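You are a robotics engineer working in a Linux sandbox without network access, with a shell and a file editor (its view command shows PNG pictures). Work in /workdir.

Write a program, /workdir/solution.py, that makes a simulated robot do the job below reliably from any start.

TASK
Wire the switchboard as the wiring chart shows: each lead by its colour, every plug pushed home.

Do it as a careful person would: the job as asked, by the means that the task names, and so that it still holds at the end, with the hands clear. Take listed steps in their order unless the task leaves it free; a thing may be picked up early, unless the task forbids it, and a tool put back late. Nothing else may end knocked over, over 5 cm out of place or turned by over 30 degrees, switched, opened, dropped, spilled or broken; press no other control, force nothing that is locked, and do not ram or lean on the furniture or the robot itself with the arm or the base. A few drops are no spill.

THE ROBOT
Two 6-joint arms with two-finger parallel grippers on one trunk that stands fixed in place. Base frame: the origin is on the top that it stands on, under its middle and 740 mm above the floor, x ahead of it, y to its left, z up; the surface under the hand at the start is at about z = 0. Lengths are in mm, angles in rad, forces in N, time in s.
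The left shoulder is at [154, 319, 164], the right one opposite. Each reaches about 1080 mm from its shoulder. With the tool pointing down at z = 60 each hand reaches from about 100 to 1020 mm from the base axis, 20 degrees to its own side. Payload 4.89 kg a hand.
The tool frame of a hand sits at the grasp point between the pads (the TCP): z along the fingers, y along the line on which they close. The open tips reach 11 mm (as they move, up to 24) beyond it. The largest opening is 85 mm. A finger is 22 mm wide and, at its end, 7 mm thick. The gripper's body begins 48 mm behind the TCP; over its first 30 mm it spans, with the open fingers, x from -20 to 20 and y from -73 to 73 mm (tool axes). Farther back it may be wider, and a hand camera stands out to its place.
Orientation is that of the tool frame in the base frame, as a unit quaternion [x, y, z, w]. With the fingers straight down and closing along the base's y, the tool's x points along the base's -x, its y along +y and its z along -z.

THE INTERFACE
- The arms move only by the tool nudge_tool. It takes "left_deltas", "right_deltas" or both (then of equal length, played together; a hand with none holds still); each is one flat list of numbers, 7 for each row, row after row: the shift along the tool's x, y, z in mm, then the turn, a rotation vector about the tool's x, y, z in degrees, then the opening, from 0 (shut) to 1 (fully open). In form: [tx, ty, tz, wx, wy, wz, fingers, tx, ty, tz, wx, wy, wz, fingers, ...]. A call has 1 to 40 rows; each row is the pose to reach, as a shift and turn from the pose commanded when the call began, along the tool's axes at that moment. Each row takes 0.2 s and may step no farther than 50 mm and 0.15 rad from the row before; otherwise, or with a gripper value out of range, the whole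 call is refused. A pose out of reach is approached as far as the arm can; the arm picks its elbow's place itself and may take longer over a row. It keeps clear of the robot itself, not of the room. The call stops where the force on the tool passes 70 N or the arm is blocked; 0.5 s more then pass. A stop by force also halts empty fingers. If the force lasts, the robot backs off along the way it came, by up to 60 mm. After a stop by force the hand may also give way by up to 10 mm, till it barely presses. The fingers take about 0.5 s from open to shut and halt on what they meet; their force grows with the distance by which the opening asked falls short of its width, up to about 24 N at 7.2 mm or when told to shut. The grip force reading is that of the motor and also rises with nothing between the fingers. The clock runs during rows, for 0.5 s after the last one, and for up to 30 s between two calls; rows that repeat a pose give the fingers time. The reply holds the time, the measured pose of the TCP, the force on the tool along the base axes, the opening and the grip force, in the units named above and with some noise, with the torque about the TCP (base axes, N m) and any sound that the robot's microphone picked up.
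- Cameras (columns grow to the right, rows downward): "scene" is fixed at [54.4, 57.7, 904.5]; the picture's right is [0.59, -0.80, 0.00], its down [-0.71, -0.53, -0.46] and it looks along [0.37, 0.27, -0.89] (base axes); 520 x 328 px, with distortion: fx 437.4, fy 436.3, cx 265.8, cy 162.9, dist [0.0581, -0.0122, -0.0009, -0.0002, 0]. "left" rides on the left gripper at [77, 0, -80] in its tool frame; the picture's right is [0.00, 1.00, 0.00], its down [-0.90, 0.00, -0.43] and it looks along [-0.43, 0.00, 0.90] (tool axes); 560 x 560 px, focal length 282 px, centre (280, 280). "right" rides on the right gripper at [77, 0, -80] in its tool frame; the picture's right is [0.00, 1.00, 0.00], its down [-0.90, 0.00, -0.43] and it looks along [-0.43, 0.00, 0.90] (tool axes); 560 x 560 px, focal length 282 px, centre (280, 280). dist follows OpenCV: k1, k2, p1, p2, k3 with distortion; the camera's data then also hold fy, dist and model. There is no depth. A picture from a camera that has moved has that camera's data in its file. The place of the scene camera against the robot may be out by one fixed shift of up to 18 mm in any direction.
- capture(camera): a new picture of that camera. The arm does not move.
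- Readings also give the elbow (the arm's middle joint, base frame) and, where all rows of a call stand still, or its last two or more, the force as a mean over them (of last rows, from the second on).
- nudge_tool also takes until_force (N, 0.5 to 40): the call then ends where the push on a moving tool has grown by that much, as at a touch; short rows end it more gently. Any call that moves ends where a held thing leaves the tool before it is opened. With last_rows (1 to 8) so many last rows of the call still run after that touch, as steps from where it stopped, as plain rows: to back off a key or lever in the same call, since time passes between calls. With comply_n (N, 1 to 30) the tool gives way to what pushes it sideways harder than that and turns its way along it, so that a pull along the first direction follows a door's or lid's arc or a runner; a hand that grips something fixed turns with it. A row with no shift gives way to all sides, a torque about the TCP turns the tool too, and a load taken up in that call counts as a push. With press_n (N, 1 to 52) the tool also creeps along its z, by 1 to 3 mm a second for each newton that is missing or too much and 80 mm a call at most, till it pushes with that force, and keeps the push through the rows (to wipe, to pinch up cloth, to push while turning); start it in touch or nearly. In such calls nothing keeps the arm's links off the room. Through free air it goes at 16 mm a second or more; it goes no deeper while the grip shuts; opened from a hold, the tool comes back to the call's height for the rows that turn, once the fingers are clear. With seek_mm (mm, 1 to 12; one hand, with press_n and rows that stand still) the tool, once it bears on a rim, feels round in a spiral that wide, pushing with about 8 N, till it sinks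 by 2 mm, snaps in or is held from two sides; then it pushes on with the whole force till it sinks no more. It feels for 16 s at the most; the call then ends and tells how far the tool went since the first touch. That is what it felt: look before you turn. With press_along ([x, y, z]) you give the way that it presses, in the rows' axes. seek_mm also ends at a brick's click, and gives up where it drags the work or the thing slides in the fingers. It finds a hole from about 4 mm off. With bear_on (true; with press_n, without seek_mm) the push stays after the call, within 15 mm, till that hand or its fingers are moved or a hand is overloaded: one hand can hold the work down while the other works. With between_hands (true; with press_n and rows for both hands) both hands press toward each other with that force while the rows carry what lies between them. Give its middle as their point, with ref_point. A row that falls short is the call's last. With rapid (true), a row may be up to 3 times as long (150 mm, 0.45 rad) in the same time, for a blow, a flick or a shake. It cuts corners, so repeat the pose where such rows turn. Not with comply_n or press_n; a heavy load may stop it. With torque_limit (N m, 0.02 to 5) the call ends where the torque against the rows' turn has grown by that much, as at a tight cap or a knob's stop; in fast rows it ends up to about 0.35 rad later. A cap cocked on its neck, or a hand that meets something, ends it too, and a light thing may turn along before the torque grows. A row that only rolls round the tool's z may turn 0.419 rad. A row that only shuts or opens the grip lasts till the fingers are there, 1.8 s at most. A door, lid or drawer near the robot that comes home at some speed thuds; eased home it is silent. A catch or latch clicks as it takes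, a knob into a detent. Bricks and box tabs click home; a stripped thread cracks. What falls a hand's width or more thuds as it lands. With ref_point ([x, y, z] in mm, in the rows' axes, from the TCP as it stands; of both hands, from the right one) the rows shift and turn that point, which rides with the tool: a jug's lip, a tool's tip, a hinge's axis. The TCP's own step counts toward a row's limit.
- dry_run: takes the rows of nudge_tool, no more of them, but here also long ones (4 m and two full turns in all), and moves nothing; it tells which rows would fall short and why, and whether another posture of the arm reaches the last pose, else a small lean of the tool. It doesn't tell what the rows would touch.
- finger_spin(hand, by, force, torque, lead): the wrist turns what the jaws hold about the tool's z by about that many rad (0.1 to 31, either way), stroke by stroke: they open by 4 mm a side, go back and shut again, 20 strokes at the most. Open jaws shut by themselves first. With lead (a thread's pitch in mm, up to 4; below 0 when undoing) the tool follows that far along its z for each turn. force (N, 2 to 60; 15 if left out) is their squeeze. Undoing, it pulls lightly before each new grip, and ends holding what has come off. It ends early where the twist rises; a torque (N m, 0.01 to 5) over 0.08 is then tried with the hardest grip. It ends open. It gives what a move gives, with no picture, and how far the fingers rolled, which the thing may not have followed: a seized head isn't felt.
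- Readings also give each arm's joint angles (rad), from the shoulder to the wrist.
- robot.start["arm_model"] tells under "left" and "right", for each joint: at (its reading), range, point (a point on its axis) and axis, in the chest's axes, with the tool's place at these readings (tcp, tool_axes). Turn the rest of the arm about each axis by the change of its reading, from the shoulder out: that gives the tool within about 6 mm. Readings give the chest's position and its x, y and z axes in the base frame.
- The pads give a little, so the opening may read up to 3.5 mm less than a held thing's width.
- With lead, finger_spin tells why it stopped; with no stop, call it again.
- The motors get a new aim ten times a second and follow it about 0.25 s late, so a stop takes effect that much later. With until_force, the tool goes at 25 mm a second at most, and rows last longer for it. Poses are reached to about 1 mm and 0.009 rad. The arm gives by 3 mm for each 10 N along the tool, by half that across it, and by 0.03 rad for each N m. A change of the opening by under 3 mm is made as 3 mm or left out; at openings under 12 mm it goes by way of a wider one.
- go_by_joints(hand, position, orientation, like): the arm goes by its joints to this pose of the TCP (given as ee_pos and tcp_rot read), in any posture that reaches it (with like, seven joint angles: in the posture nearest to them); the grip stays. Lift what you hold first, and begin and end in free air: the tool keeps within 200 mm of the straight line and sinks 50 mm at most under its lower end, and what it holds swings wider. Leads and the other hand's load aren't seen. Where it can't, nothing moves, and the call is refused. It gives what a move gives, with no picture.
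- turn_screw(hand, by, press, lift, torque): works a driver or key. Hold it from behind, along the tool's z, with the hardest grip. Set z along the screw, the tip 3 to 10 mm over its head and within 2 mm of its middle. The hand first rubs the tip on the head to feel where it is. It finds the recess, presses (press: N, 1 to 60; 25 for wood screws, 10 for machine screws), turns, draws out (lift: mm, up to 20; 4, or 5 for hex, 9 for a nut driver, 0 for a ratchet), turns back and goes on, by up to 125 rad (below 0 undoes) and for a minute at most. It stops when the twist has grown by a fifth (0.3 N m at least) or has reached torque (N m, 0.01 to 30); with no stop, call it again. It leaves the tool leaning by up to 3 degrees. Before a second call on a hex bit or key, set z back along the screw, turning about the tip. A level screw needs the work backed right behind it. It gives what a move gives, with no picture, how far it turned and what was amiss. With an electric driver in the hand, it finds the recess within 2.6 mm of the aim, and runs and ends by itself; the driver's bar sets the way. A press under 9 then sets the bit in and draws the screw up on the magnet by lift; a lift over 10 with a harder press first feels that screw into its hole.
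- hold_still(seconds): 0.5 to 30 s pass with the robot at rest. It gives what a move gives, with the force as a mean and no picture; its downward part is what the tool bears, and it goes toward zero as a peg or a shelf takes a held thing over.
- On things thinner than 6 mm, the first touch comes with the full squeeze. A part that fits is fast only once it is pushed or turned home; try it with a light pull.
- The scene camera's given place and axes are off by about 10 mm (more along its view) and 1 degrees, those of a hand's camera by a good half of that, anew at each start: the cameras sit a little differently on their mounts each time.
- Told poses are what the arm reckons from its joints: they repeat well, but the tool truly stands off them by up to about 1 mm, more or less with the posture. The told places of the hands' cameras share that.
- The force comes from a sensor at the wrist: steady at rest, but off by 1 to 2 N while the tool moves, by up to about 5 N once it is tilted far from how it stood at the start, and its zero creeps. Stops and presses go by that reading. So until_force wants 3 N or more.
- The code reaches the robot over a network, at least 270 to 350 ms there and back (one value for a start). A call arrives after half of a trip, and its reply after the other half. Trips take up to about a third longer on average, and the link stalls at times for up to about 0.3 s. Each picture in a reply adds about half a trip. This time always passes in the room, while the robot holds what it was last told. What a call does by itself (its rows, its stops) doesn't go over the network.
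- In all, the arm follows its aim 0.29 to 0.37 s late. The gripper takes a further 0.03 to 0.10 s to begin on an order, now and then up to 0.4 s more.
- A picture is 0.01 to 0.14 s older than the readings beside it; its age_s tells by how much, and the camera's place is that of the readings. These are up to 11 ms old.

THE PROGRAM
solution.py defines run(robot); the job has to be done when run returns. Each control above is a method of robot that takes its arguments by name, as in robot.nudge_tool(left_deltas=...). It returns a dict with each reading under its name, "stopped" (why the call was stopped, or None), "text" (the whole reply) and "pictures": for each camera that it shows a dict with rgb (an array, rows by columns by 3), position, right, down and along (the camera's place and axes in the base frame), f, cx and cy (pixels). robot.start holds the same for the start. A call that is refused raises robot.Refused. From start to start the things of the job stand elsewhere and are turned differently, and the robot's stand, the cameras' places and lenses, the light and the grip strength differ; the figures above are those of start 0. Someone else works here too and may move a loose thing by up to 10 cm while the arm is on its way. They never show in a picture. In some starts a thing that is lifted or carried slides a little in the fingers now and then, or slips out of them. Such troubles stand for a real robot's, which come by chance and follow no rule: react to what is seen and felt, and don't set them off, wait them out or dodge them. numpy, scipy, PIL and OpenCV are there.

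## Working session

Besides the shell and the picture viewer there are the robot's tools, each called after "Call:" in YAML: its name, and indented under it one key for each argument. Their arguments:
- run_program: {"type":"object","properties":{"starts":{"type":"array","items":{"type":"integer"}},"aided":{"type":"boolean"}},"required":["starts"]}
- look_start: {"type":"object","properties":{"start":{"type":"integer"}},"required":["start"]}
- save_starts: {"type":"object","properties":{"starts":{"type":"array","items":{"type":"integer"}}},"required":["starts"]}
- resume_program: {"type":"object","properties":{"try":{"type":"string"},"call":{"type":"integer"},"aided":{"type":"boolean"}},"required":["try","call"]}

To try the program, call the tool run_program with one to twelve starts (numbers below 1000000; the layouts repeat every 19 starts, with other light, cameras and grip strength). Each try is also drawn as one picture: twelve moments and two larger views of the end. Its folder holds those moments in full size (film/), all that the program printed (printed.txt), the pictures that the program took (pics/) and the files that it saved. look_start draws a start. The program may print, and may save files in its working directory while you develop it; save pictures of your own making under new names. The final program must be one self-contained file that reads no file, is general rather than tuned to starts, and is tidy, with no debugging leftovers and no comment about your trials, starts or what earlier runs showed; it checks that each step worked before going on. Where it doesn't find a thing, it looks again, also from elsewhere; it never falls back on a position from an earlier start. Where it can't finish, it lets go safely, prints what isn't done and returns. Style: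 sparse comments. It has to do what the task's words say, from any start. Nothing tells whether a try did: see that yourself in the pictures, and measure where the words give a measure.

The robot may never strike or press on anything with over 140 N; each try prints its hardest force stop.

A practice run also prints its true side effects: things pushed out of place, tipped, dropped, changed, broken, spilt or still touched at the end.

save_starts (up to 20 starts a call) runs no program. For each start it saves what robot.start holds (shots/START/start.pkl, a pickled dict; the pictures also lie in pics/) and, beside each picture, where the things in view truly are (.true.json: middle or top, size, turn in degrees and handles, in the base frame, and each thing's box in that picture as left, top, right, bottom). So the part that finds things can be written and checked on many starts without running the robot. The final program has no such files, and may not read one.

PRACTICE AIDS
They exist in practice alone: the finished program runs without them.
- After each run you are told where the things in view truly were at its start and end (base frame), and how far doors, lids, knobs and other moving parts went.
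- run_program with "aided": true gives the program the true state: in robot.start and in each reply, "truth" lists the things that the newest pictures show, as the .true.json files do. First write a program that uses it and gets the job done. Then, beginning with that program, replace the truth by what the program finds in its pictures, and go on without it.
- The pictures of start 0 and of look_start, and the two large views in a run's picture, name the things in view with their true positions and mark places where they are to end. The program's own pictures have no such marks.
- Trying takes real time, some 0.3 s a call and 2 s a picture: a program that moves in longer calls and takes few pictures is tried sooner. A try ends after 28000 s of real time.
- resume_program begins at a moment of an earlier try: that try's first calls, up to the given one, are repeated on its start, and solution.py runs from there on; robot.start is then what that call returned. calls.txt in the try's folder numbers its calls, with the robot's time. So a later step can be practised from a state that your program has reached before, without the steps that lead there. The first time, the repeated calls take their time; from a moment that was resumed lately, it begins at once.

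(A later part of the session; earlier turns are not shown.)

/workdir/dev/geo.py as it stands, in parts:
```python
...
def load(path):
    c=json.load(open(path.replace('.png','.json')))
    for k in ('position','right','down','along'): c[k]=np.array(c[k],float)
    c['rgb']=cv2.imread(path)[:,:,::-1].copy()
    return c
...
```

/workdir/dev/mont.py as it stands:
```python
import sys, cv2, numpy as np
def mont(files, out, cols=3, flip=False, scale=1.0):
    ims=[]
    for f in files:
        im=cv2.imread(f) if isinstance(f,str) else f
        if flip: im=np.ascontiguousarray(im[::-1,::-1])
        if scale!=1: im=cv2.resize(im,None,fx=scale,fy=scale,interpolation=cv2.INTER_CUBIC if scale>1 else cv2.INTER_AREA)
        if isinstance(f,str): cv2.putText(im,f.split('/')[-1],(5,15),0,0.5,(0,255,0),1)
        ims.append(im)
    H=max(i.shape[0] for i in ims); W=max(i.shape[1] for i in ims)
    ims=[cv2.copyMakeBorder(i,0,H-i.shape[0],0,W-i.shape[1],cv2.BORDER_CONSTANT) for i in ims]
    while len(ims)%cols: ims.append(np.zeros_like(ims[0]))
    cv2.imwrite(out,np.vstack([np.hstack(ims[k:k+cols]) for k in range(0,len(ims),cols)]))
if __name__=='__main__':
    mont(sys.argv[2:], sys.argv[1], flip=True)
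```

```bash
cd /workdir; cat runs/007*/printed.txt | grep -v '^    \[\]' | cut -c1-130 | sed 's/left move//; s/\.0//g; s/, (\[.*yellowxx//' | awk 'NR<22 || !/None t/' | awk '/^\[/{printf "%s", $0; next} {print}' | cut -c1-170
```

```text
right move [330 -90 300] -> [330.3 -89.8 299.7] ang 0.39 F [0.3 1.5 0.6] w 85.2 None t 3.4 []
 [370 260 260] -> [369.7 259.7 260.2] ang 0.36 F [0.4 0.5 0.3] w 85.2 None t 5.8 []
   shot [([367, 249, 6], -1, 90), ([366, 181, 6], -1, 90)]
 [391.9 513.1  84.9] -> [392.6 512.2  83.3] ang 0.56 F [-0.3 -0.7 -0.3] w 18.5 None t 8.8 []
   shot [([397, 519, 6], -3, 90), ([335, 68, 6], -11, 90)]
 [391.9 513.1  34.9] -> [391.5 512.9  34.9] ang 0.45 F [-0.1 -0.2  0.6] w 18.5 None t 10.7 []
 [391.9 513.1  21.9] -> [392.2 512.9  28.3] ang 0.28 F [ 0.3 -0.5  0.7] w 18.5 stopped in row 7 (left hand): the force on
   shot [([397, 519, 6], -3, 90), ([335, 68, 6], -11, 90)]
 [392.2 512.9  28.8] -> [392.2 512.9  28.3] ang 0.28 F [ 0.1 -0.4  0.2] w 12.7 None t 14.8 []
   shot [([397, 519, 6], -3, 90), ([335, 68, 6], -11, 90)]
 [392.2 512.9  68.3] -> [391.7 513.7  69.3] ang 0.38 F [-0.1 -0.6 -0.7] w 12.7 None t 16.6 []
   shot [([397, 520, 47], -3, 90), ([335, 68, 6], -11, 90)]
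   shot [([397, 520, 46], -3, 90), ([335, 68, 6], -11, 90)]
 [378.4 456.3  53.3] -> [378.5 456.1  53. ] ang 0.33 F [-0.1  0.2 -0.3] w 12.7 None t 19 []
   shot [([383, 460, 30], 0, 90), ([335, 68, 6], -11, 90)]
 [398.4 456.3  53.3] -> [398.  456.5  52.8] ang 0.44 F [-0.4 -0.4  0.4] w 12.7 None t 20.8 []
   shot [([403, 460, 30], 0, 91), ([335, 68, 7], -11, 90)]
 [380 460  60] -> [379.7 459.6  60.5] ang 0.26 F [ 0.5 -0.4 -0.3] w 12.7 None t 22.6 []
 [380 460  30] -> [380.6 459.7  30.7] ang 0.24 F [-0.4 -0.2  0.7] w 12.7 None t 23.8 []
 [380.6 459.7  30.7] -> [380.6 459.7  30.6] ang 0 F [ 0.3 -0.3  0.4] w 24.4 None t 25.6 []
 [380.6 459.7 130.6] -> [380.1 459.7 129.8] ang 0.11 F [ 0.5 -0.4 -0.6] w 24.4 None t 27.2 []
   shot [([383, 464, 6], -21, 90), ([335, 68, 7], -11, 90)]
   shot [([367, 249, 6], -1, 90), ([366, 181, 6], -1, 90)]
   shot [([367, 249, 6], -1, 90), ([366, 181, 6], -1, 90)]
 [363.  181.1  23. ] -> [363.9 181.3  24.5] ang 0.17 F [0.1 0.2 1.2] w 18.5 stopped in row 9 (left hand): the force on th
   shot [([367, 249, 6], -1, 90), ([366, 181, 6], -1, 90)]
   shot [([367, 249, 6], -1, 90), ([366, 180, 6], -1, 90)]
   shot [([372, 251, 7], 18, 90), ([402, 170, 36], 0, 90)]
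 [408.  172.   54.6] -> [405.6 171.1  54.4] ang 0.34 F [-0.4 -1.7  0.6] w 12 stopped in row 12 (left hand): the force o
   TEST 2 0 0 0 [ 5.6 -0.9 -0.2]
   shot [([375, 252, 7], 20, 90), ([407, 170, 36], 0, 90)]
   shot [([375, 252, 7], 20, 90), ([402, 172, 36], 0, 90)]
 [408.  173.   54.6] -> [405.3 172.6  54.5] ang 0.36 F [0.1 0.  0.4] w 12 stopped in row 12 (left hand): the force on t
   TEST 3 0 0 0 [ 5.3 -0.4 -0.1]
   shot [([376, 252, 7], 20, 90), ([407, 171, 36], 0, 90)]
   shot [([376, 252, 7], 20, 90), ([401, 173, 36], 0, 90)]
 [408.  174.   54.6] -> [405.5 174.3  54.5] ang 0.43 F [-0.6 -0.1  0.4] w 12 stopped in row 13 (left hand): the force o
   TEST 4 0 0 0 [ 5.5  0.3 -0.1]
   shot [([376, 253, 7], 19, 90), ([407, 174, 36], 0, 90)]
   shot [([376, 253, 7], 19, 90), ([402, 169, 38], 0, 90)]
 [408.  170.   56.6] -> [406.2 170.8  54.9] ang 0.36 F [-0.5  0.3 -1.8] w 12 stopped in row 12 (left hand): the force o
   TEST 0 2 0 0 [ 6.2  0.8 -1.7]
   shot [([377, 253, 7], 20, 90), ([408, 170, 36], 0, 89)]
   shot [([377, 253, 7], 21, 90), ([402, 169, 38], 0, 90)]
 [408.  170.   57.6] -> [405.6 170.1  57.1] ang 0.49 F [-0.7 -0.1 -0.2] w 12 stopped in row 12 (left hand): the force o
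   TEST 0 3 0 0 [ 5.6  0.1 -0.5]
   shot [([377, 253, 7], 21, 90), ([408, 169, 39], 0, 90)]
   shot [([377, 253, 7], 21, 90), ([401, 169, 33], 0, 90)]
 [408.  170.   51.6] -> [405.8 170.3  52.3] ang 0.11 F [-0.2 -0.2  0.8] w 12 stopped in row 13 (left hand): the force o
   TEST 0 -3 0 0 [5.8 0.3 0.7]
   shot [([377, 253, 7], 20, 90), ([408, 169, 34], 0, 90)]
   shot [([378, 253, 7], 22, 90), ([402, 167, 36], 6, 90)]
   TEST 0 0 6 0 [6.45756928 0.81774004 0.1       ]
   shot [([378, 253, 7], 24, 90), ([408, 167, 36], 6, 89)]
   shot [([378, 253, 7], 21, 90), ([402, 169, 34], 0, 96)]
 [406.2 170.   51.8] -> [403.6 170.7  52. ] ang 0.4 F [-0.6  0.4  0.3] w 12 stopped in row 12 (left hand): the force on
   TEST 0 0 0 6 [5.4017987  0.7        0.21963279]
   shot [([379, 253, 7], 20, 90), ([407, 170, 34], 0, 96)]
[405.2 169.7  54.3] [-0.3 -0.4  0.4]   shot [([379, 254, 7], 20, 90), ([407, 169, 36], 0, 90)]
[405.4 170.8  54.4] [-3.2  2.5  1.3]   shot [([379, 254, 7], 20, 90), ([407, 170, 36], 0, 90)]
[405.5 170.8  54.4] [-4.3  2.4  1.8]   shot [([379, 254, 7], 20, 90), ([407, 170, 36], 0, 90)]
[406.5 170.6  54.5] [-4.2  2.3  1.4]   shot [([379, 254, 7], 20, 90), ([409, 170, 36], 0, 90)]
[407.8 170.8  54.4] [-5.   2.   1.2]   shot [([379, 254, 7], 20, 90), ([409, 170, 36], 0, 90)]
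[408.3 170.8  54.5] [-6.5  2.   1.3]   shot [([379, 254, 7], 20, 90), ([410, 170, 36], 0, 90)]
[409.1 170.9  54.7] [-6.9  1.2  1.8]   shot [([379, 254, 7], 21, 90), ([411, 170, 36], 0, 90)]
[409.2 170.9  54.7] [-7.1  1.9  1.7]   shot [([379, 254, 7], 21, 90), ([411, 170, 36], 0, 90)]
[409.7 170.9  54.4] [-9.3  1.   2.4]   shot [([379, 254, 7], 21, 90), ([411, 170, 36], 0, 90)]
[410.4 170.7  54.5] [-11.9   3.7   3.4]   shot [([379, 254, 7], 21, 90), ([412, 170, 36], 0, 90)]
[410.7 170.7  54.5] [-12.8   3.7   3.7]   shot [([379, 254, 7], 21, 90), ([412, 170, 36], 0, 89)]
[411.  170.5  54.6] [-14.7   3.2   4.1]   shot [([380, 254, 7], 22, 90), ([413, 170, 36], 0, 89)]
[414.3 170.8  54.4] [-8.2  2.8  1.9]    ['heard: snap'] 32.7
   shot [([381, 255, 7], 23, 90), ([416, 170, 36], 0, 90)]
[414.4 170.8  54.4] [-8.2  2.5  2.3]   shot [([381, 255, 7], 23, 90), ([416, 170, 36], 0, 90)]
[415.  170.8  54.4] [-12.2   4.2   3.5]   shot [([381, 255, 7], 24, 90), ([417, 170, 36], 0, 90)]
[415.  170.8  54.5] [-16.6   3.7   4.8]   shot [([381, 255, 7], 24, 90), ([417, 170, 36], 0, 89)]
[415.1 170.8  54.5] [-16.3   3.8   4.7]   shot [([381, 255, 7], 24, 90), ([417, 170, 36], 0, 89)]
[415.1 170.8  54.5] [-20.    3.3   5.2]   shot [([381, 255, 7], 24, 90), ([417, 170, 36], 0, 89)]
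[415.1 170.8  54.5] [-19.9   3.4   5.4]   shot [([381, 255, 7], 24, 90), ([417, 170, 36], 0, 89)]
[415.1 170.8  54.5] [-16.7   3.7   4.4]   shot [([381, 255, 7], 24, 90), ([417, 170, 36], 0, 89)]
[415.  170.8  54.4] [-13.5   4.3   3.7]   shot [([381, 255, 7], 24, 90), ([417, 170, 36], 0, 90)]
[415.  170.8  54.3] [-9.4  1.9  2.4]   shot [([381, 255, 7], 24, 90), ([417, 170, 36], 0, 90)]
[415.  170.8  54.3] [-6.2  2.4  1.8]   shot [([381, 255, 7], 24, 90), ([417, 170, 36], 0, 90)]
[414.9 170.8  54.3] [-3.4  3.   0.8]   shot [([382, 255, 7], 24, 90), ([417, 170, 36], 0, 90)]
[414.9 170.8  54.2] [-0.5  3.7  0.1]   shot [([382, 255, 7], 24, 90), ([417, 170, 36], 0, 90)]
[414.8 170.7  54.2] [ 2.4  4.3 -0.7]   shot [([382, 255, 7], 24, 90), ([417, 170, 36], 0, 90)]
[414.7 170.8  54.1] [ 6.1  1.9 -1.7]   shot [([382, 255, 7], 24, 90), ([417, 170, 36], 0, 90)]
[414.2 170.7  54.1] [ 8.1  2.6 -2.4]   shot [([382, 255, 7], 24, 90), ([416, 170, 36], 0, 91)]
[413.2 170.7  54.3] [ 8.2  3.2 -2.5]   shot [([382, 255, 7], 24, 90), ([415, 170, 36], 0, 91)]
[412.9 170.7  54.3] [ 7.9  2.4 -2.6]   shot [([382, 255, 7], 24, 90), ([415, 170, 36], 0, 91)]
[411.5 170.7  54.2] [ 8.3  2.6 -2.3]   shot [([382, 255, 7], 24, 90), ([413, 170, 36], 0, 91)]
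[408.5 170.6  54.3] [ 2.1  3.  -0.1]   shot [([382, 255, 7], 24, 90), ([410, 170, 36], 0, 90)]
[406.3 170.7  54.4] [-0.5  2.5  0.3]    ['heard: pop'] 33
   shot [([382, 255, 7], 24, 90), ([408, 170, 36], 0, 90)]
[406.3 170.7  54.4] [-0.5  2.2  0.5]   shot [([382, 255, 7], 24, 90), ([408, 170, 36], 0, 90)]
```

```bash
cd /workdir
cat > dev/p1_core.py <<'EOF'
"""Wires the switchboard by its chart with the left hand. Lengths are in mm, angles in degrees."""
import itertools

import cv2
import numpy as np
from scipy import ndimage
from scipy.optimize import least_squares
from scipy.spatial.transform import Rotation

COLOURS = ("brown", "red", "yellow", "blue")
UP = np.array([0.0, 0.0, 1.0])

# Switchboard: sockets from left to right along the row, and heights over the table.
SOCKET_ROW = np.array([205.0, 155.0, 85.0, 35.0, -35.0, -85.0, -155.0, -205.0])
SOCKET_HEIGHT = 36.0

# Plug, along its axis from the middle of its body.
BODY_HALF, BODY_RADIUS, PIN_TIP, BOOT_END = 14.0, 6.0, 24.0, -22.0

# Hand, in the tool frame.
CAMERA_PLACE = np.array([77.0, 0.0, -80.0])
FINGER_REACH = 24.0


class Trouble(Exception):
    """A step did not work out."""


def unit(v):
    return np.asarray(v, float) / np.linalg.norm(v)


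def direction(heading, pitch=0.0):
    h, p = np.radians([heading, pitch])
    return np.array([np.cos(h) * np.cos(p), np.sin(h) * np.cos(p), np.sin(p)])


def heading_of(v):
    return float(np.degrees(np.arctan2(v[1], v[0])))


def wrap(angle):
    return (angle + 180.0) % 360.0 - 180.0


def orient(heading=0.0, tilt=0.0, roll=0.0):
    """Tool axes with the fingers down; tilt swings the wrist back, roll swings it to the right."""
    turn = Rotation.from_euler("ZXY", [heading, roll, -tilt], degrees=True)
    return turn.as_matrix() @ np.diag([-1.0, 1.0, -1.0])


class View:
    """A hand camera's picture, with the told camera pose corrected by the mount's error."""

    def __init__(self, picture, mount):
        self.picture = picture
        self.rgb = picture["rgb"]
        self.f = picture["f"]
        self.centre = np.array([picture["cx"], picture["cy"]]) - 0.5
        self.told_axes = np.stack([picture[k] for k in ("right", "down", "along")], axis=1)
        self.set_mount(mount)

    def set_mount(self, mount):
        self.position = np.array(self.picture["position"]) + self.told_axes @ mount[3:]
        self.axes = self.told_axes @ Rotation.from_rotvec(mount[:3], degrees=True).as_matrix()

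    def project(self, points):
        q = (np.asarray(points) - self.position) @ self.axes
        return self.centre + self.f * q[..., :2] / np.maximum(q[..., 2:], 1e-3)

    def on_level(self, pixels, z):
        n = (np.asarray(pixels, float) - self.centre) / self.f
        rays = np.concatenate([n, np.ones_like(n[..., :1])], axis=-1) @ self.axes.T
        return self.position + rays * (z - self.position[2]) / np.minimum(rays[..., 2:], -1e-3)


class Arm:
    """Moves one hand through poses given in the base frame."""

    def __init__(self, robot, side):
        self.robot, self.side = robot, side
        self.reading = robot.start
        self.model = robot.start["arm_model"][side]
        self.chest = np.array(robot.start["chest position"], float)
        self.opening = 85.0
        self.mount = np.zeros(6)

    @property
    def p(self):
        return np.array(self.reading[self.side + "_ee_pos"], float)

    @property
    def R(self):
        return Rotation.from_quat(self.reading[self.side + "_tcp_rot"]).as_matrix()

    @property
    def force(self):
        return np.array(self.reading[self.side + "_contact_force"], float)

    @property
    def width(self):
        return self.reading[self.side + "_width"]

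    def rows(self, poses):
        p0, R0 = self.p, self.R
        rows = [[*(R0.T @ (p - p0)), *Rotation.from_matrix(R0.T @ R).as_rotvec(degrees=True), self.opening / 85.0]
                for p, R in poses]
        return {self.side + "_deltas": [float(v) for row in rows for v in row]}

    def nudge(self, poses, **options):
        self.reading = self.robot.nudge_tool(**self.rows(poses), **options)
        return self.reading

    def steps(self, path, step, turn=7.0):
        poses, (p0, R0) = [], (self.p, self.R)
        for p, R in path:
            w = Rotation.from_matrix(R0.T @ R).as_rotvec()
            n = int(np.ceil(max(np.linalg.norm(p - p0) / step, np.degrees(np.linalg.norm(w)) / turn, 1)))
            poses += [(p0 + (p - p0) * k / n, R0 @ Rotation.from_rotvec(w * k / n).as_matrix())
                      for k in range(1, n + 1)]
            p0, R0 = p, R
        return poses

    def follow(self, path, step=35.0):
        poses = self.steps(path, step)
        for k in range(0, len(poses), 40):
            reply = self.nudge(poses[k:k + 40])
            if reply["stopped"] or np.linalg.norm(self.p - poses[k:k + 40][-1][0]) > 8:
                raise Trouble("the hand did not get where it was sent")

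    def go(self, p, R=None, step=35.0):
        self.follow([(np.asarray(p, float), self.R if R is None else R)], step)

    def settle(self, p, R, tolerance=0.6):
        for _ in range(3):
            if np.linalg.norm(self.p - p) < tolerance:
                break
            self.go(p, R)

    def feel(self, p, R, force, step=2.0):
        """Goes toward a pose; tells whether something was touched on the way."""
        poses = self.steps([(p, R)], max(step, np.linalg.norm(p - self.p) / 39))
        return bool(self.nudge(poses, until_force=force)["stopped"])

    def set_fingers(self, opening):
        self.opening = opening
        self.nudge([(self.p, self.R)] * (1 if opening == 0 else 3))

    def can_follow(self, path):
        return "every row is in reach" in self.robot.dry_run(**self.rows(self.steps(path, 200.0, 90.0)))["text"]

    def look(self):
        return View(self.robot.capture(camera=self.side)["pictures"][self.side], self.mount)

    def joint_points(self, p, R):
        """A point on each joint's axis with the tool at this pose."""
        m = self.model
        q = np.array(self.reading[self.side + "_joint angles"], float)
        for _ in range(40):
            turn, shift, points, axes = np.eye(3), self.chest, [], []
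            for point, axis, angle in zip(np.array(m["point"]), np.array(m["axis"]), q - m["at"]):
                points.append(turn @ point + shift)
                axes.append(turn @ axis)
                own = Rotation.from_rotvec(axis * angle).as_matrix()
                turn, shift = turn @ own, shift + turn @ (point - own @ point)
            tcp, points, axes = turn @ m["tcp"] + shift, np.array(points), np.array(axes)
            twist = Rotation.from_matrix(R @ (turn @ np.array(m["tool_axes"]).T).T).as_rotvec()
            error = np.r_[p - tcp, 300 * twist]
            if np.linalg.norm(error) < 0.5:
                return points
            J = np.hstack([np.cross(axes, tcp - points), 300 * axes]).T
            dq = np.linalg.solve(J.T @ J + 25 * np.eye(len(q)), J.T @ error)
            q = q + dq / max(1.0, np.abs(dq).max() / 0.4)
        return None


def dark_dots(view):
    """Middles of the small, dark, filled ellipses in a picture."""
    grey = cv2.GaussianBlur(view.rgb.astype(np.float32).mean(axis=2), (0, 0), 0.6)
    ground = cv2.morphologyEx(grey, cv2.MORPH_CLOSE, cv2.getStructuringElement(cv2.MORPH_ELLIPSE, (21, 21)))
    dark = 1 - grey / (ground + 1)
    count, labels, stats, _ = cv2.connectedComponentsWithStats((dark > 0.3).astype(np.uint8))
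    dots = []
    for i in range(1, count):
        x, y, w, h, area = stats[i]
        if not 8 <= area <= 300 or min(x, y) < 3 or x + w > grey.shape[1] - 3 or y + h > grey.shape[0] - 3:
            continue
        box = np.s_[y - 3:y + h + 3, x - 3:x + w + 3]
        blob = (labels[box] == i).astype(np.uint8)
        spread = np.linalg.eigvalsh(np.cov(np.nonzero(blob)) + np.eye(2) / 12)
        if area < 0.9 * 4 * np.pi * np.sqrt(spread.prod()) or spread[1] > 9 * spread[0]:
            continue
        row, column = ndimage.center_of_mass(np.clip(dark[box] - 0.12, 0, None) * cv2.dilate(blob, np.ones((3, 3))))
        dots.append((x - 3 + column, y - 3 + row))
    return np.array(dots).reshape(-1, 2)


def find_socket_row(view):
    """The eight sockets, from the robot's left to its right, or None."""
    points = view.on_level(dark_dots(view), SOCKET_HEIGHT)
    span = SOCKET_ROW[0] - SOCKET_ROW[-1]
    best, row = 3.0, None
    for a, b in itertools.permutations(points, 2):
        if a[1] > b[1] and abs(np.linalg.norm(a - b) / span - 1) < 0.15:
            expected = (a + b) / 2 + np.outer(SOCKET_ROW / span, a - b)
            misses = np.sort(np.linalg.norm(expected[:, None] - points, axis=2).min(axis=1))
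            if misses[-2] < best:
                best, row = misses[-2], expected
    return row


def calibrate(views, sockets):
    """Fits the camera's mount and the sockets' places to the dots in views from several sides."""
    dots = [dark_dots(v) for v in views]
    x = np.r_[np.zeros(6), sockets.ravel()]
    for gate in (16.0, 6.0, 2.0, 1.2):
        matches = []
        for view, found in zip(views, dots):
            view.set_mount(x[:6])
            gaps = np.linalg.norm(view.project(x[6:].reshape(8, 3))[:, None] - found, axis=2)
            seen = np.flatnonzero(gaps.min(axis=1, initial=99.0) < gate)
            if len(seen):
                matches.append((view, seen, found[gaps[seen].argmin(axis=1)]))

        def errors(x):
            places = x[6:].reshape(8, 3)
            out = [x[:3] * 0.2, x[3:6] * 0.02]
            for view, seen, pixels in matches:
                view.set_mount(x[:6])
                out.append((view.project(places[seen]) - pixels).ravel())
            straight = places.mean(axis=0) + np.outer(SOCKET_ROW, unit(places[0] - places[-1]))
            return np.concatenate(out + [0.5 * (places - straight).ravel()])

        x = least_squares(errors, x, loss="cauchy", f_scale=gate / 3).x
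    if sum(len(seen) for _, seen, _ in matches) < 25 or len(matches) < 5:
        raise Trouble("the sockets were not seen well enough")
    return x[:6], x[6:].reshape(8, 3)
EOF
cat > dev/aided1.py <<'EOF'

import pickle
def run(robot):
    L, Rr = Arm(robot,'left'), Arm(robot,'right')
    log=[]
    last={}
    def shot(tag):
        r=robot.capture(camera='left'); v=View(r['pictures']['left'],L.mount)
        log.append(dict(tag=tag,pic=r['pictures']['left'],truth=r['truth'],p=L.p,R=L.R,width=L.width,mount=L.mount.copy()))
        last['t']=r['truth']; return v
    def plugs(col):
        out=[]
        for t in last['t']:
            if t['name']==col+' plug':
                a=direction(t['yaw']+90,t['tilt']-90); out.append((np.array(t['centre'])-a,a))
        return out
    def state(): print('   ',{c:[(*map(int,p),int(heading_of(a)),int(np.degrees(np.arcsin(a[2])))) for p,a in plugs(c)] for c in COLOURS})
    def inhand(col,tag):
        shot(tag); c,a=min(plugs(col),key=lambda t:np.linalg.norm(t[0]-L.p-L.R[:,2]*19))
        print('   inhand',tag,np.round(L.R.T@(c-L.p),1),np.round(L.R.T@a,2),'w',L.width,'F',L.force,'t',L.reading['time'])
        return L.R.T@(c-L.p),L.R.T@a
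    def ok(p,R):
        j=L.joint_points(p,R); return j is not None and j[4][1]<502
    def survey():
        L.opening=85
        L.go([L.p[0],min(L.p[1],400),max(L.p[2],130)],orient())
        for p in ([300,380,220],[380,255,230],[280,110,220]):
            L.go(p,orient()); shot('survey')
        state()
    def pick(col,c,a):
        h=heading_of(a); pt=c-2.5*unit([a[0],a[1],0])
        cands=sorted(itertools.product((0,5,10,-5,-10,-20,-30),(0,5,10,15,20,-12)),key=lambda t:abs(t[0])*0.8+abs(t[1]))
        for tilt,roll in cands:
            if pt[1]<25 and roll>-10: continue
            R=orient(h,tilt,roll); p=pt-R[:,2]*19
            if ok(p,R) and L.can_follow([(np.array([350,250,150.]),orient()),(p+UP*100,R),(p,R)]): break
        print('pick',col,np.round(c),round(h),tilt,roll)
        L.opening=22
        L.go(p+UP*100,R); L.go(p+UP*55,R); shot('hover')
        c2,a2=min(plugs(col),key=lambda t:np.linalg.norm(t[0]-c))
        if np.linalg.norm(c2-c)>2.5:
            print('MOVED',c,c2); state(); return False
        L.go(p+UP*18,R); L.settle(p+UP*18,R)
        L.feel(p-UP*3,R,3.5); L.go(L.p+UP*0.7,R); L.set_fingers(0); inhand(col,'grasp')
        L.go(L.p+UP*35,R,step=15); inhand(col,'lift'); return 10<L.width<14
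    def insert(col,s):
        roll=10 if s[1]>440 else 0
        R=orient(0,0,roll)
        L.follow([(np.array([min(L.p[0],370),L.p[1],max(L.p[2],80)]),L.R),(np.array([370,s[1]-4,80]),R)],step=25)
        c,a=inhand(col,'before')
        if L.width<10: L.set_fingers(22); return
        p=s-[10,0,0]-R@(c+24*a); L.go(p,R,step=20); L.settle(p,R); c,a=inhand(col,'front')
        if L.width<10: L.set_fingers(22); L.go(L.p+UP*70); return
        p=s-[3,0,0]-R@(c+24*a); L.go(p,R); L.settle(p,R)
        L.feel(p+[9,0,0],R,4,step=1); p1=L.p
        r=L.nudge([(L.p,L.R)]*3,press_n=22,press_along=list(map(float,L.R.T@[1,0,0])),seek_mm=4)
        print('   press',np.round(p1-p,1),np.round(L.p-p1,1),L.force,L.reading['left_finger_force'],[l[:150] for l in r['text'].split('\n') if not l.startswith(('left_','right_','chest','time','left joints','right joints'))])
        inhand(col,'home')
        L.go(L.p+[0.25*L.force[0],0,0]); print('   unloaded',L.force)
        L.set_fingers(22); L.go(L.p+UP*60); shot('after')
    def hang(col,to,h):
        L.go([L.p[0],L.p[1],265],step=25); inhand(col,'high')
        L.go([to[0],to[1],265],orient(h),step=25); inhand(col,'high2')
        L.go([to[0],to[1],80],orient(h),step=20); inhand(col,'low')
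    Rr.go(Rr.p+[-30,-300,30])
    L.go([350,260,280],orient()); L.go([350,260,170],orient(0,30)); v=shot('cal'); row=find_socket_row(v); print(np.round(row[[0,-1]]))
    views=[v]; o=row.mean(0)*[1,1,0]
    for p,R in (([-60,100,140],(30,10)),([-60,80,140],(-35,10)),([-60,20,110],(0,-8)),([-60,-100,140],(-35,10)),([-60,-100,140],(35,10)),([-50,-90,120],(0,35))):
        L.go(o+p,orient(*R)); views.append(shot('cal'))
    L.mount,S=calibrate(views,row); print('mount',np.round(L.mount,2)); print(np.round(S.T,1))
    L.go(o+[-40,0,300],orient(0,50)); shot('chart')
    L.go([330,0,260],orient()); shot('wide'); L.go([330,410,260],orient()); shot('wide')
    for attempt in range(3):
        survey()
        c,a=max(plugs('brown'),key=lambda t:t[0][1])
        if c[0]<230: break
        if pick('brown',c,a):
            hang('brown',(190,150),90); L.go([190,150,32]); L.set_fingers(22); L.go(L.p+UP*100); break
        L.set_fingers(22); L.go(L.p+UP*80)
    for col,k,side in (('yellow',6,-1),('yellow',5,1),('red',4,-1),('red',3,1),('blue',1,1),('brown',0,1),('brown',2,-1),('blue',7,-1)):
        for attempt in range(3):
            survey()
            if any(np.linalg.norm(c-S[k]+[14,0,0])<3 for c,a in plugs(col)): break
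            free=[(c,a) for c,a in plugs(col) if np.linalg.norm(c-S+[14,0,0],axis=1).min()>4]
            c,a=max(free,key=lambda t:side*t[0][1])
            if not pick(col,c,a):
                L.set_fingers(22); L.go(L.p+UP*80); continue
            if k==0: hang(col,(400,410),0)
            insert(col,S[k])
            if any(np.linalg.norm(c-S[k]+[14,0,0])<3 for c,a in plugs(col)): break
    survey()
    pickle.dump(log,open('log.pkl','wb'))
EOF
cat dev/p1_core.py dev/aided1.py > solution.py
```

```text
(no output)
```

Call:
run_program:
  starts: [1]
  aided: true

```text
start 1: the program crashed; ended at 71 s after 44 calls; force stops 0; side effects: brown lead a is still touched; picture: runs/008_start1/film.png
truly, at the start (base frame, mm): brown lead middle [305.0, 111.0, 3.0]; brown plug middle [383.0, 130.0, 6.0], turned -102.0 degrees; brown plug middle [369.0, 63.0, 6.0], turned -101.0 degrees; red lead middle [258.0, 361.0, 3.0]; red plug middle [323.0, 407.0, 6.0], turned -80.0 degrees; red plug middle [335.0, 339.0, 6.0], turned -80.0 degrees; yellow lead middle [284.0, 204.0, 3.0]; yellow plug middle [326.0, 272.0, 6.0], turned -56.0 degrees; yellow plug middle [363.0, 215.0, 6.0], turned -56.0 degrees; blue lead middle [245.0, 257.0, 2.0]; blue plug middle [379.0, 478.0, 6.0], turned -92.0 degrees; blue plug middle [366.0, 29.0, 6.0], turned -92.0 degrees; pump plunger middle [430.0, -95.0, 60.0], turned -90.0 degrees; pump barrel middle [360.0, -95.0, 52.0], turned -90.0 degrees; dip tube middle [285.0, -95.0, 57.0], turned -90.0 degrees; wiring chart middle [637.0, 312.0, 132.0], turned -89.0 degrees
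truly, at the end (base frame, mm): brown lead middle [208.0, 85.0, 164.0]; brown plug middle [236.0, 148.0, 246.0], turned -24.0 degrees; brown plug middle [235.0, 80.0, 42.0], turned -159.0 degrees; red lead middle [258.0, 361.0, 3.0]; red plug middle [323.0, 407.0, 6.0], turned -80.0 degrees; red plug middle [335.0, 339.0, 6.0], turned -80.0 degrees; yellow lead middle [284.0, 204.0, 3.0]; yellow plug middle [326.0, 272.0, 6.0], turned -56.0 degrees; yellow plug middle [363.0, 215.0, 6.0], turned -56.0 degrees; blue lead middle [245.0, 257.0, 2.0]; blue plug middle [366.0, 29.0, 6.0], turned -92.0 degrees; starch bottle middle [310.0, -245.0, 64.0], turned -90.0 degrees; leaflet middle [629.0, -265.0, 133.0], turned -90.0 degrees; spray head middle [445.0, -300.0, 25.0], turned -90.0 degrees; pump plunger middle [430.0, -95.0, 60.0], turned -90.0 degrees; pump barrel middle [360.0, -95.0, 52.0], turned -90.0 degrees
[[443. 462.  36.]
 [442.  41.  36.]]
mount [ 0.03  0.34 -0.1   2.15 -8.26 -4.52]
[[428.7 428.7 428.7 428.7 428.8 428.8 428.9 429.1]
 [460.4 410.4 340.6 290.7 220.8 170.8 100.9  50.8]
 [ 36.1  36.2  36.1  36.2  36.1  36.   36.   35.9]]
    {'brown': [(382, 130, 6, -12, 0), (368, 63, 6, -11, 0)], 'red': [(322, 406, 6, 10, 0), (334, 338, 6, 10, 0)], 'yellow': [(325, 271, 6, 34, 0), (362, 214, 6, 34, 0)], 'blue': [(378, 478, 6, -2, 0), (365, 29, 6, -2, 0)]}
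pick brown [382. 130.   6.] -12 0 0
   inhand grasp [-2.5 -0.2 19.1] [-1. -0.  0.] w 12.0 F [-0.3  0.1  0.2] t 60.4
   inhand lift [-2.7 -0.3 19. ] [-1. -0.  0.] w 12.0 F [ 0.2  0.1 -0.9] t 62.7
   inhand high [-2.4  0.1 18.5] [-1. -0.  0.] w 12.0 F [-0.4 -0.1 -0.7] t 66.2
Traceback (most recent call last):
  File "solution.py", line 315, in run
    hang('brown',(190,150),90); L.go([190,150,32]); L.set_fingers(22); L.go(L.p+UP*100); break
    ~~~~^^^^^^^^^^^^^^^^^^^^^^
  File "solution.py", line 300, in hang
    L.go([to[0],to[1],265],orient(h),step=25); inhand(col,'high2')
    ~~~~^^^^^^^^^^^^^^^^^^^^^^^^^^^^^^^^^^^^^
  File "solution.py", line 132, in go
    self.follow([(np.asarray(p, float), self.R if R is None else R)], step)
    ~~~~~~~~~~~^^^^^^^^^^^^^^^^^^^^^^^^^^^^^^^^^^^^^^^^^^^^^^^^^^^^^^^^^^^^
  File "solution.py", line 129, in follow
    raise Trouble("the hand did not get where it was sent")
<run_path>.Trouble: the hand did not get where it was sent
```

```bash
cd /workdir; cat runs/008*/printed.txt | cut -c1-260 | grep -v inhand
```

```text
[[443. 462.  36.]
 [442.  41.  36.]]
mount [ 0.03  0.34 -0.1   2.15 -8.26 -4.52]
[[428.7 428.7 428.7 428.7 428.8 428.8 428.9 429.1]
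 [460.4 410.4 340.6 290.7 220.8 170.8 100.9  50.8]
 [ 36.1  36.2  36.1  36.2  36.1  36.   36.   35.9]]
    {'brown': [(382, 130, 6, -12, 0), (368, 63, 6, -11, 0)], 'red': [(322, 406, 6, 10, 0), (334, 338, 6, 10, 0)], 'yellow': [(325, 271, 6, 34, 0), (362, 214, 6, 34, 0)], 'blue': [(378, 478, 6, -2, 0), (365, 29, 6, -2, 0)]}
pick brown [382. 130.   6.] -12 0 0
Traceback (most recent call last):
  File "solution.py", line 315, in run
    hang('brown',(190,150),90); L.go([190,150,32]); L.set_fingers(22); L.go(L.p+UP*100); break
    ~~~~^^^^^^^^^^^^^^^^^^^^^^
  File "solution.py", line 300, in hang
  File "solution.py", line 132, in go
    self.follow([(np.asarray(p, float), self.R if R is None else R)], step)
    ~~~~~~~~~~~^^^^^^^^^^^^^^^^^^^^^^^^^^^^^^^^^^^^^^^^^^^^^^^^^^^^^^^^^^^^
  File "solution.py", line 129, in follow
    raise Trouble("the hand did not get where it was sent")
<run_path>.Trouble: the hand did not get where it was sent
```

```bash
cd /workdir; cat > dev/t2.py <<'EOF'

import pickle
def run(robot):
    L, Rr = Arm(robot,'left'), Arm(robot,'right')
    Rr.go([330,-150,260],orient(90,40))
    L.go([350,250,200],orient())
    why=set()
    for z in (26,265):
      for h in (0,90):
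        print('z',z,'h',h)
        for y in range(-100,351,50):
            line=''
            for x in range(120,301,30):
                t=robot.dry_run(**L.rows([(np.array([350.,max(y,0),max(z,150)]),orient(h)),(np.array([x,y,max(z,150)],float),orient(h)),(np.array([x,y,z],float),orient(h))]))['text']
                line+='.' if 'every row' in t else 'X'
                if 'every row' not in t: why.add(t.split(':')[2].split(';')[0])
            print('%4d'%y,line)
    print(why)
    pics=[]
    for h,o in ((0,22),(90,22),(90,12),(90,85)):
        L.opening=o; L.go([330,130,170],orient(h)); L.set_fingers(o); pics.append((Rr.look().picture,L.p,L.R))
    L.go([300,50,200],orient()); pics.append((L.look().picture,L.p,L.R))
    L.go([220,0,260],orient(0,-15)); pics.append((L.look().picture,L.p,L.R))
    pickle.dump(pics,open('log.pkl','wb'))
EOF
cat dev/p1_core.py dev/t2.py > solution.py
```

```text
(no output)
```

Call:
run_program:
  starts: [1]

```text
start 1: the program ran to its end; ended at 148 s after 298 calls; force stops 0; side effects: none; picture: runs/009_start1/film.png
truly, at the start (base frame, mm): brown lead middle [305.0, 111.0, 3.0]; brown plug middle [383.0, 130.0, 6.0], turned -102.0 degrees; brown plug middle [369.0, 63.0, 6.0], turned -101.0 degrees; red lead middle [258.0, 361.0, 3.0]; red plug middle [323.0, 407.0, 6.0], turned -80.0 degrees; red plug middle [335.0, 339.0, 6.0], turned -80.0 degrees; yellow lead middle [284.0, 204.0, 3.0]; yellow plug middle [326.0, 272.0, 6.0], turned -56.0 degrees; yellow plug middle [363.0, 215.0, 6.0], turned -56.0 degrees; blue lead middle [245.0, 257.0, 2.0]; blue plug middle [379.0, 478.0, 6.0], turned -92.0 degrees; blue plug middle [366.0, 29.0, 6.0], turned -92.0 degrees; pump plunger middle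 [430.0, -95.0, 60.0], turned -90.0 degrees; pump barrel middle [360.0, -95.0, 52.0], turned -90.0 degrees; dip tube middle [285.0, -95.0, 57.0], turned -90.0 degrees; wiring chart middle [637.0, 312.0, 132.0], turned -89.0 degrees
truly, at the end (base frame, mm): brown lead middle [305.0, 111.0, 3.0]; brown plug middle [383.0, 130.0, 6.0], turned -102.0 degrees; brown plug middle [369.0, 63.0, 6.0], turned -101.0 degrees; red lead middle [258.0, 361.0, 3.0]; red plug middle [323.0, 407.0, 6.0], turned -80.0 degrees; red plug middle [335.0, 339.0, 6.0], turned -80.0 degrees; yellow lead middle [284.0, 204.0, 3.0]; yellow plug middle [326.0, 272.0, 6.0], turned -56.0 degrees; yellow plug middle [363.0, 215.0, 6.0], turned -56.0 degrees; blue lead middle [245.0, 257.0, 2.0]; blue plug middle [379.0, 478.0, 6.0], turned -92.0 degrees; blue plug middle [366.0, 29.0, 6.0], turned -92.0 degrees; dip tube middle [285.0, -95.0, 57.0], turned -90.0 degrees; pump barrel middle [360.0, -95.0, 52.0], turned -90.0 degrees; starch bottle middle [310.0, -245.0, 64.0], turned -90.0 degrees; pump plunger middle [430.0, -95.0, 60.0], turned -90.0 degrees
z 26 h 0
-100 .....XX
 -50 .......
   0 .......
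  50 .......
 100 .......
 150 .......
 200 XX.....
 250 XXXXX..
 300 XXXXXX.
 350 XXXXXX.
z 26 h 90
-100 .....XX
 -50 .......
   0 .......
  50 .......
 100 .......
 150 .......
 200 XX.....
 250 XXXXX..
 300 XXXXXX.
 350 XXXXXX.
z 265 h 0
-100 .......
 -50 .......
   0 .......
  50 .......
 100 .......
 150 .......
 200 .......
 250 .......
 300 .......
 350 XXX....
z 265 h 90
-100 .......
 -50 .......
   0 .......
  50 .......
 100 .......
 150 .......
 200 .......
 250 .......
 300 .......
 350 XXX....
{" the arm would meet the robot's body", ' the arm would meet the other arm'}
```

```bash
cd /workdir; python3 - <<'EOF'
import sys,pickle,glob; sys.path.insert(0,'dev')
from p1_core import *
from mont import mont
pics=pickle.load(open(glob.glob('runs/009*/log.pkl')[0],'rb'))
ims=[]
for pic,p,R in pics[:4]:
    v=View(pic,np.zeros(6))
    X,Z=np.meshgrid(np.arange(-125,125,0.5),np.arange(220,-40,-0.5))
    P=p+X[...,None]*[1,0,0]+Z[...,None]*UP
    uv=v.project(P).astype(np.float32); im=cv2.convertScaleAbs(cv2.remap(v.rgb,uv[...,0],uv[...,1],cv2.INTER_CUBIC)[:,:,::-1],alpha=1.5).copy()
    for x in range(-120,121,20): cv2.line(im,((x+125)*2,0),((x+125)*2,520),(0,200,0) if x else (0,0,255),1)
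    for z in range(-20,220,20): cv2.line(im,(0,(220-z)*2),(500,(220-z)*2),(0,200,0) if z else (0,0,255),1)
    ims.append(im)
ims+= [p[0]['rgb'][::-1,::-1,::-1].copy() for p in pics[4:]]
mont(ims,'v/m1.png')
EOF
```

```text
(no output)
```

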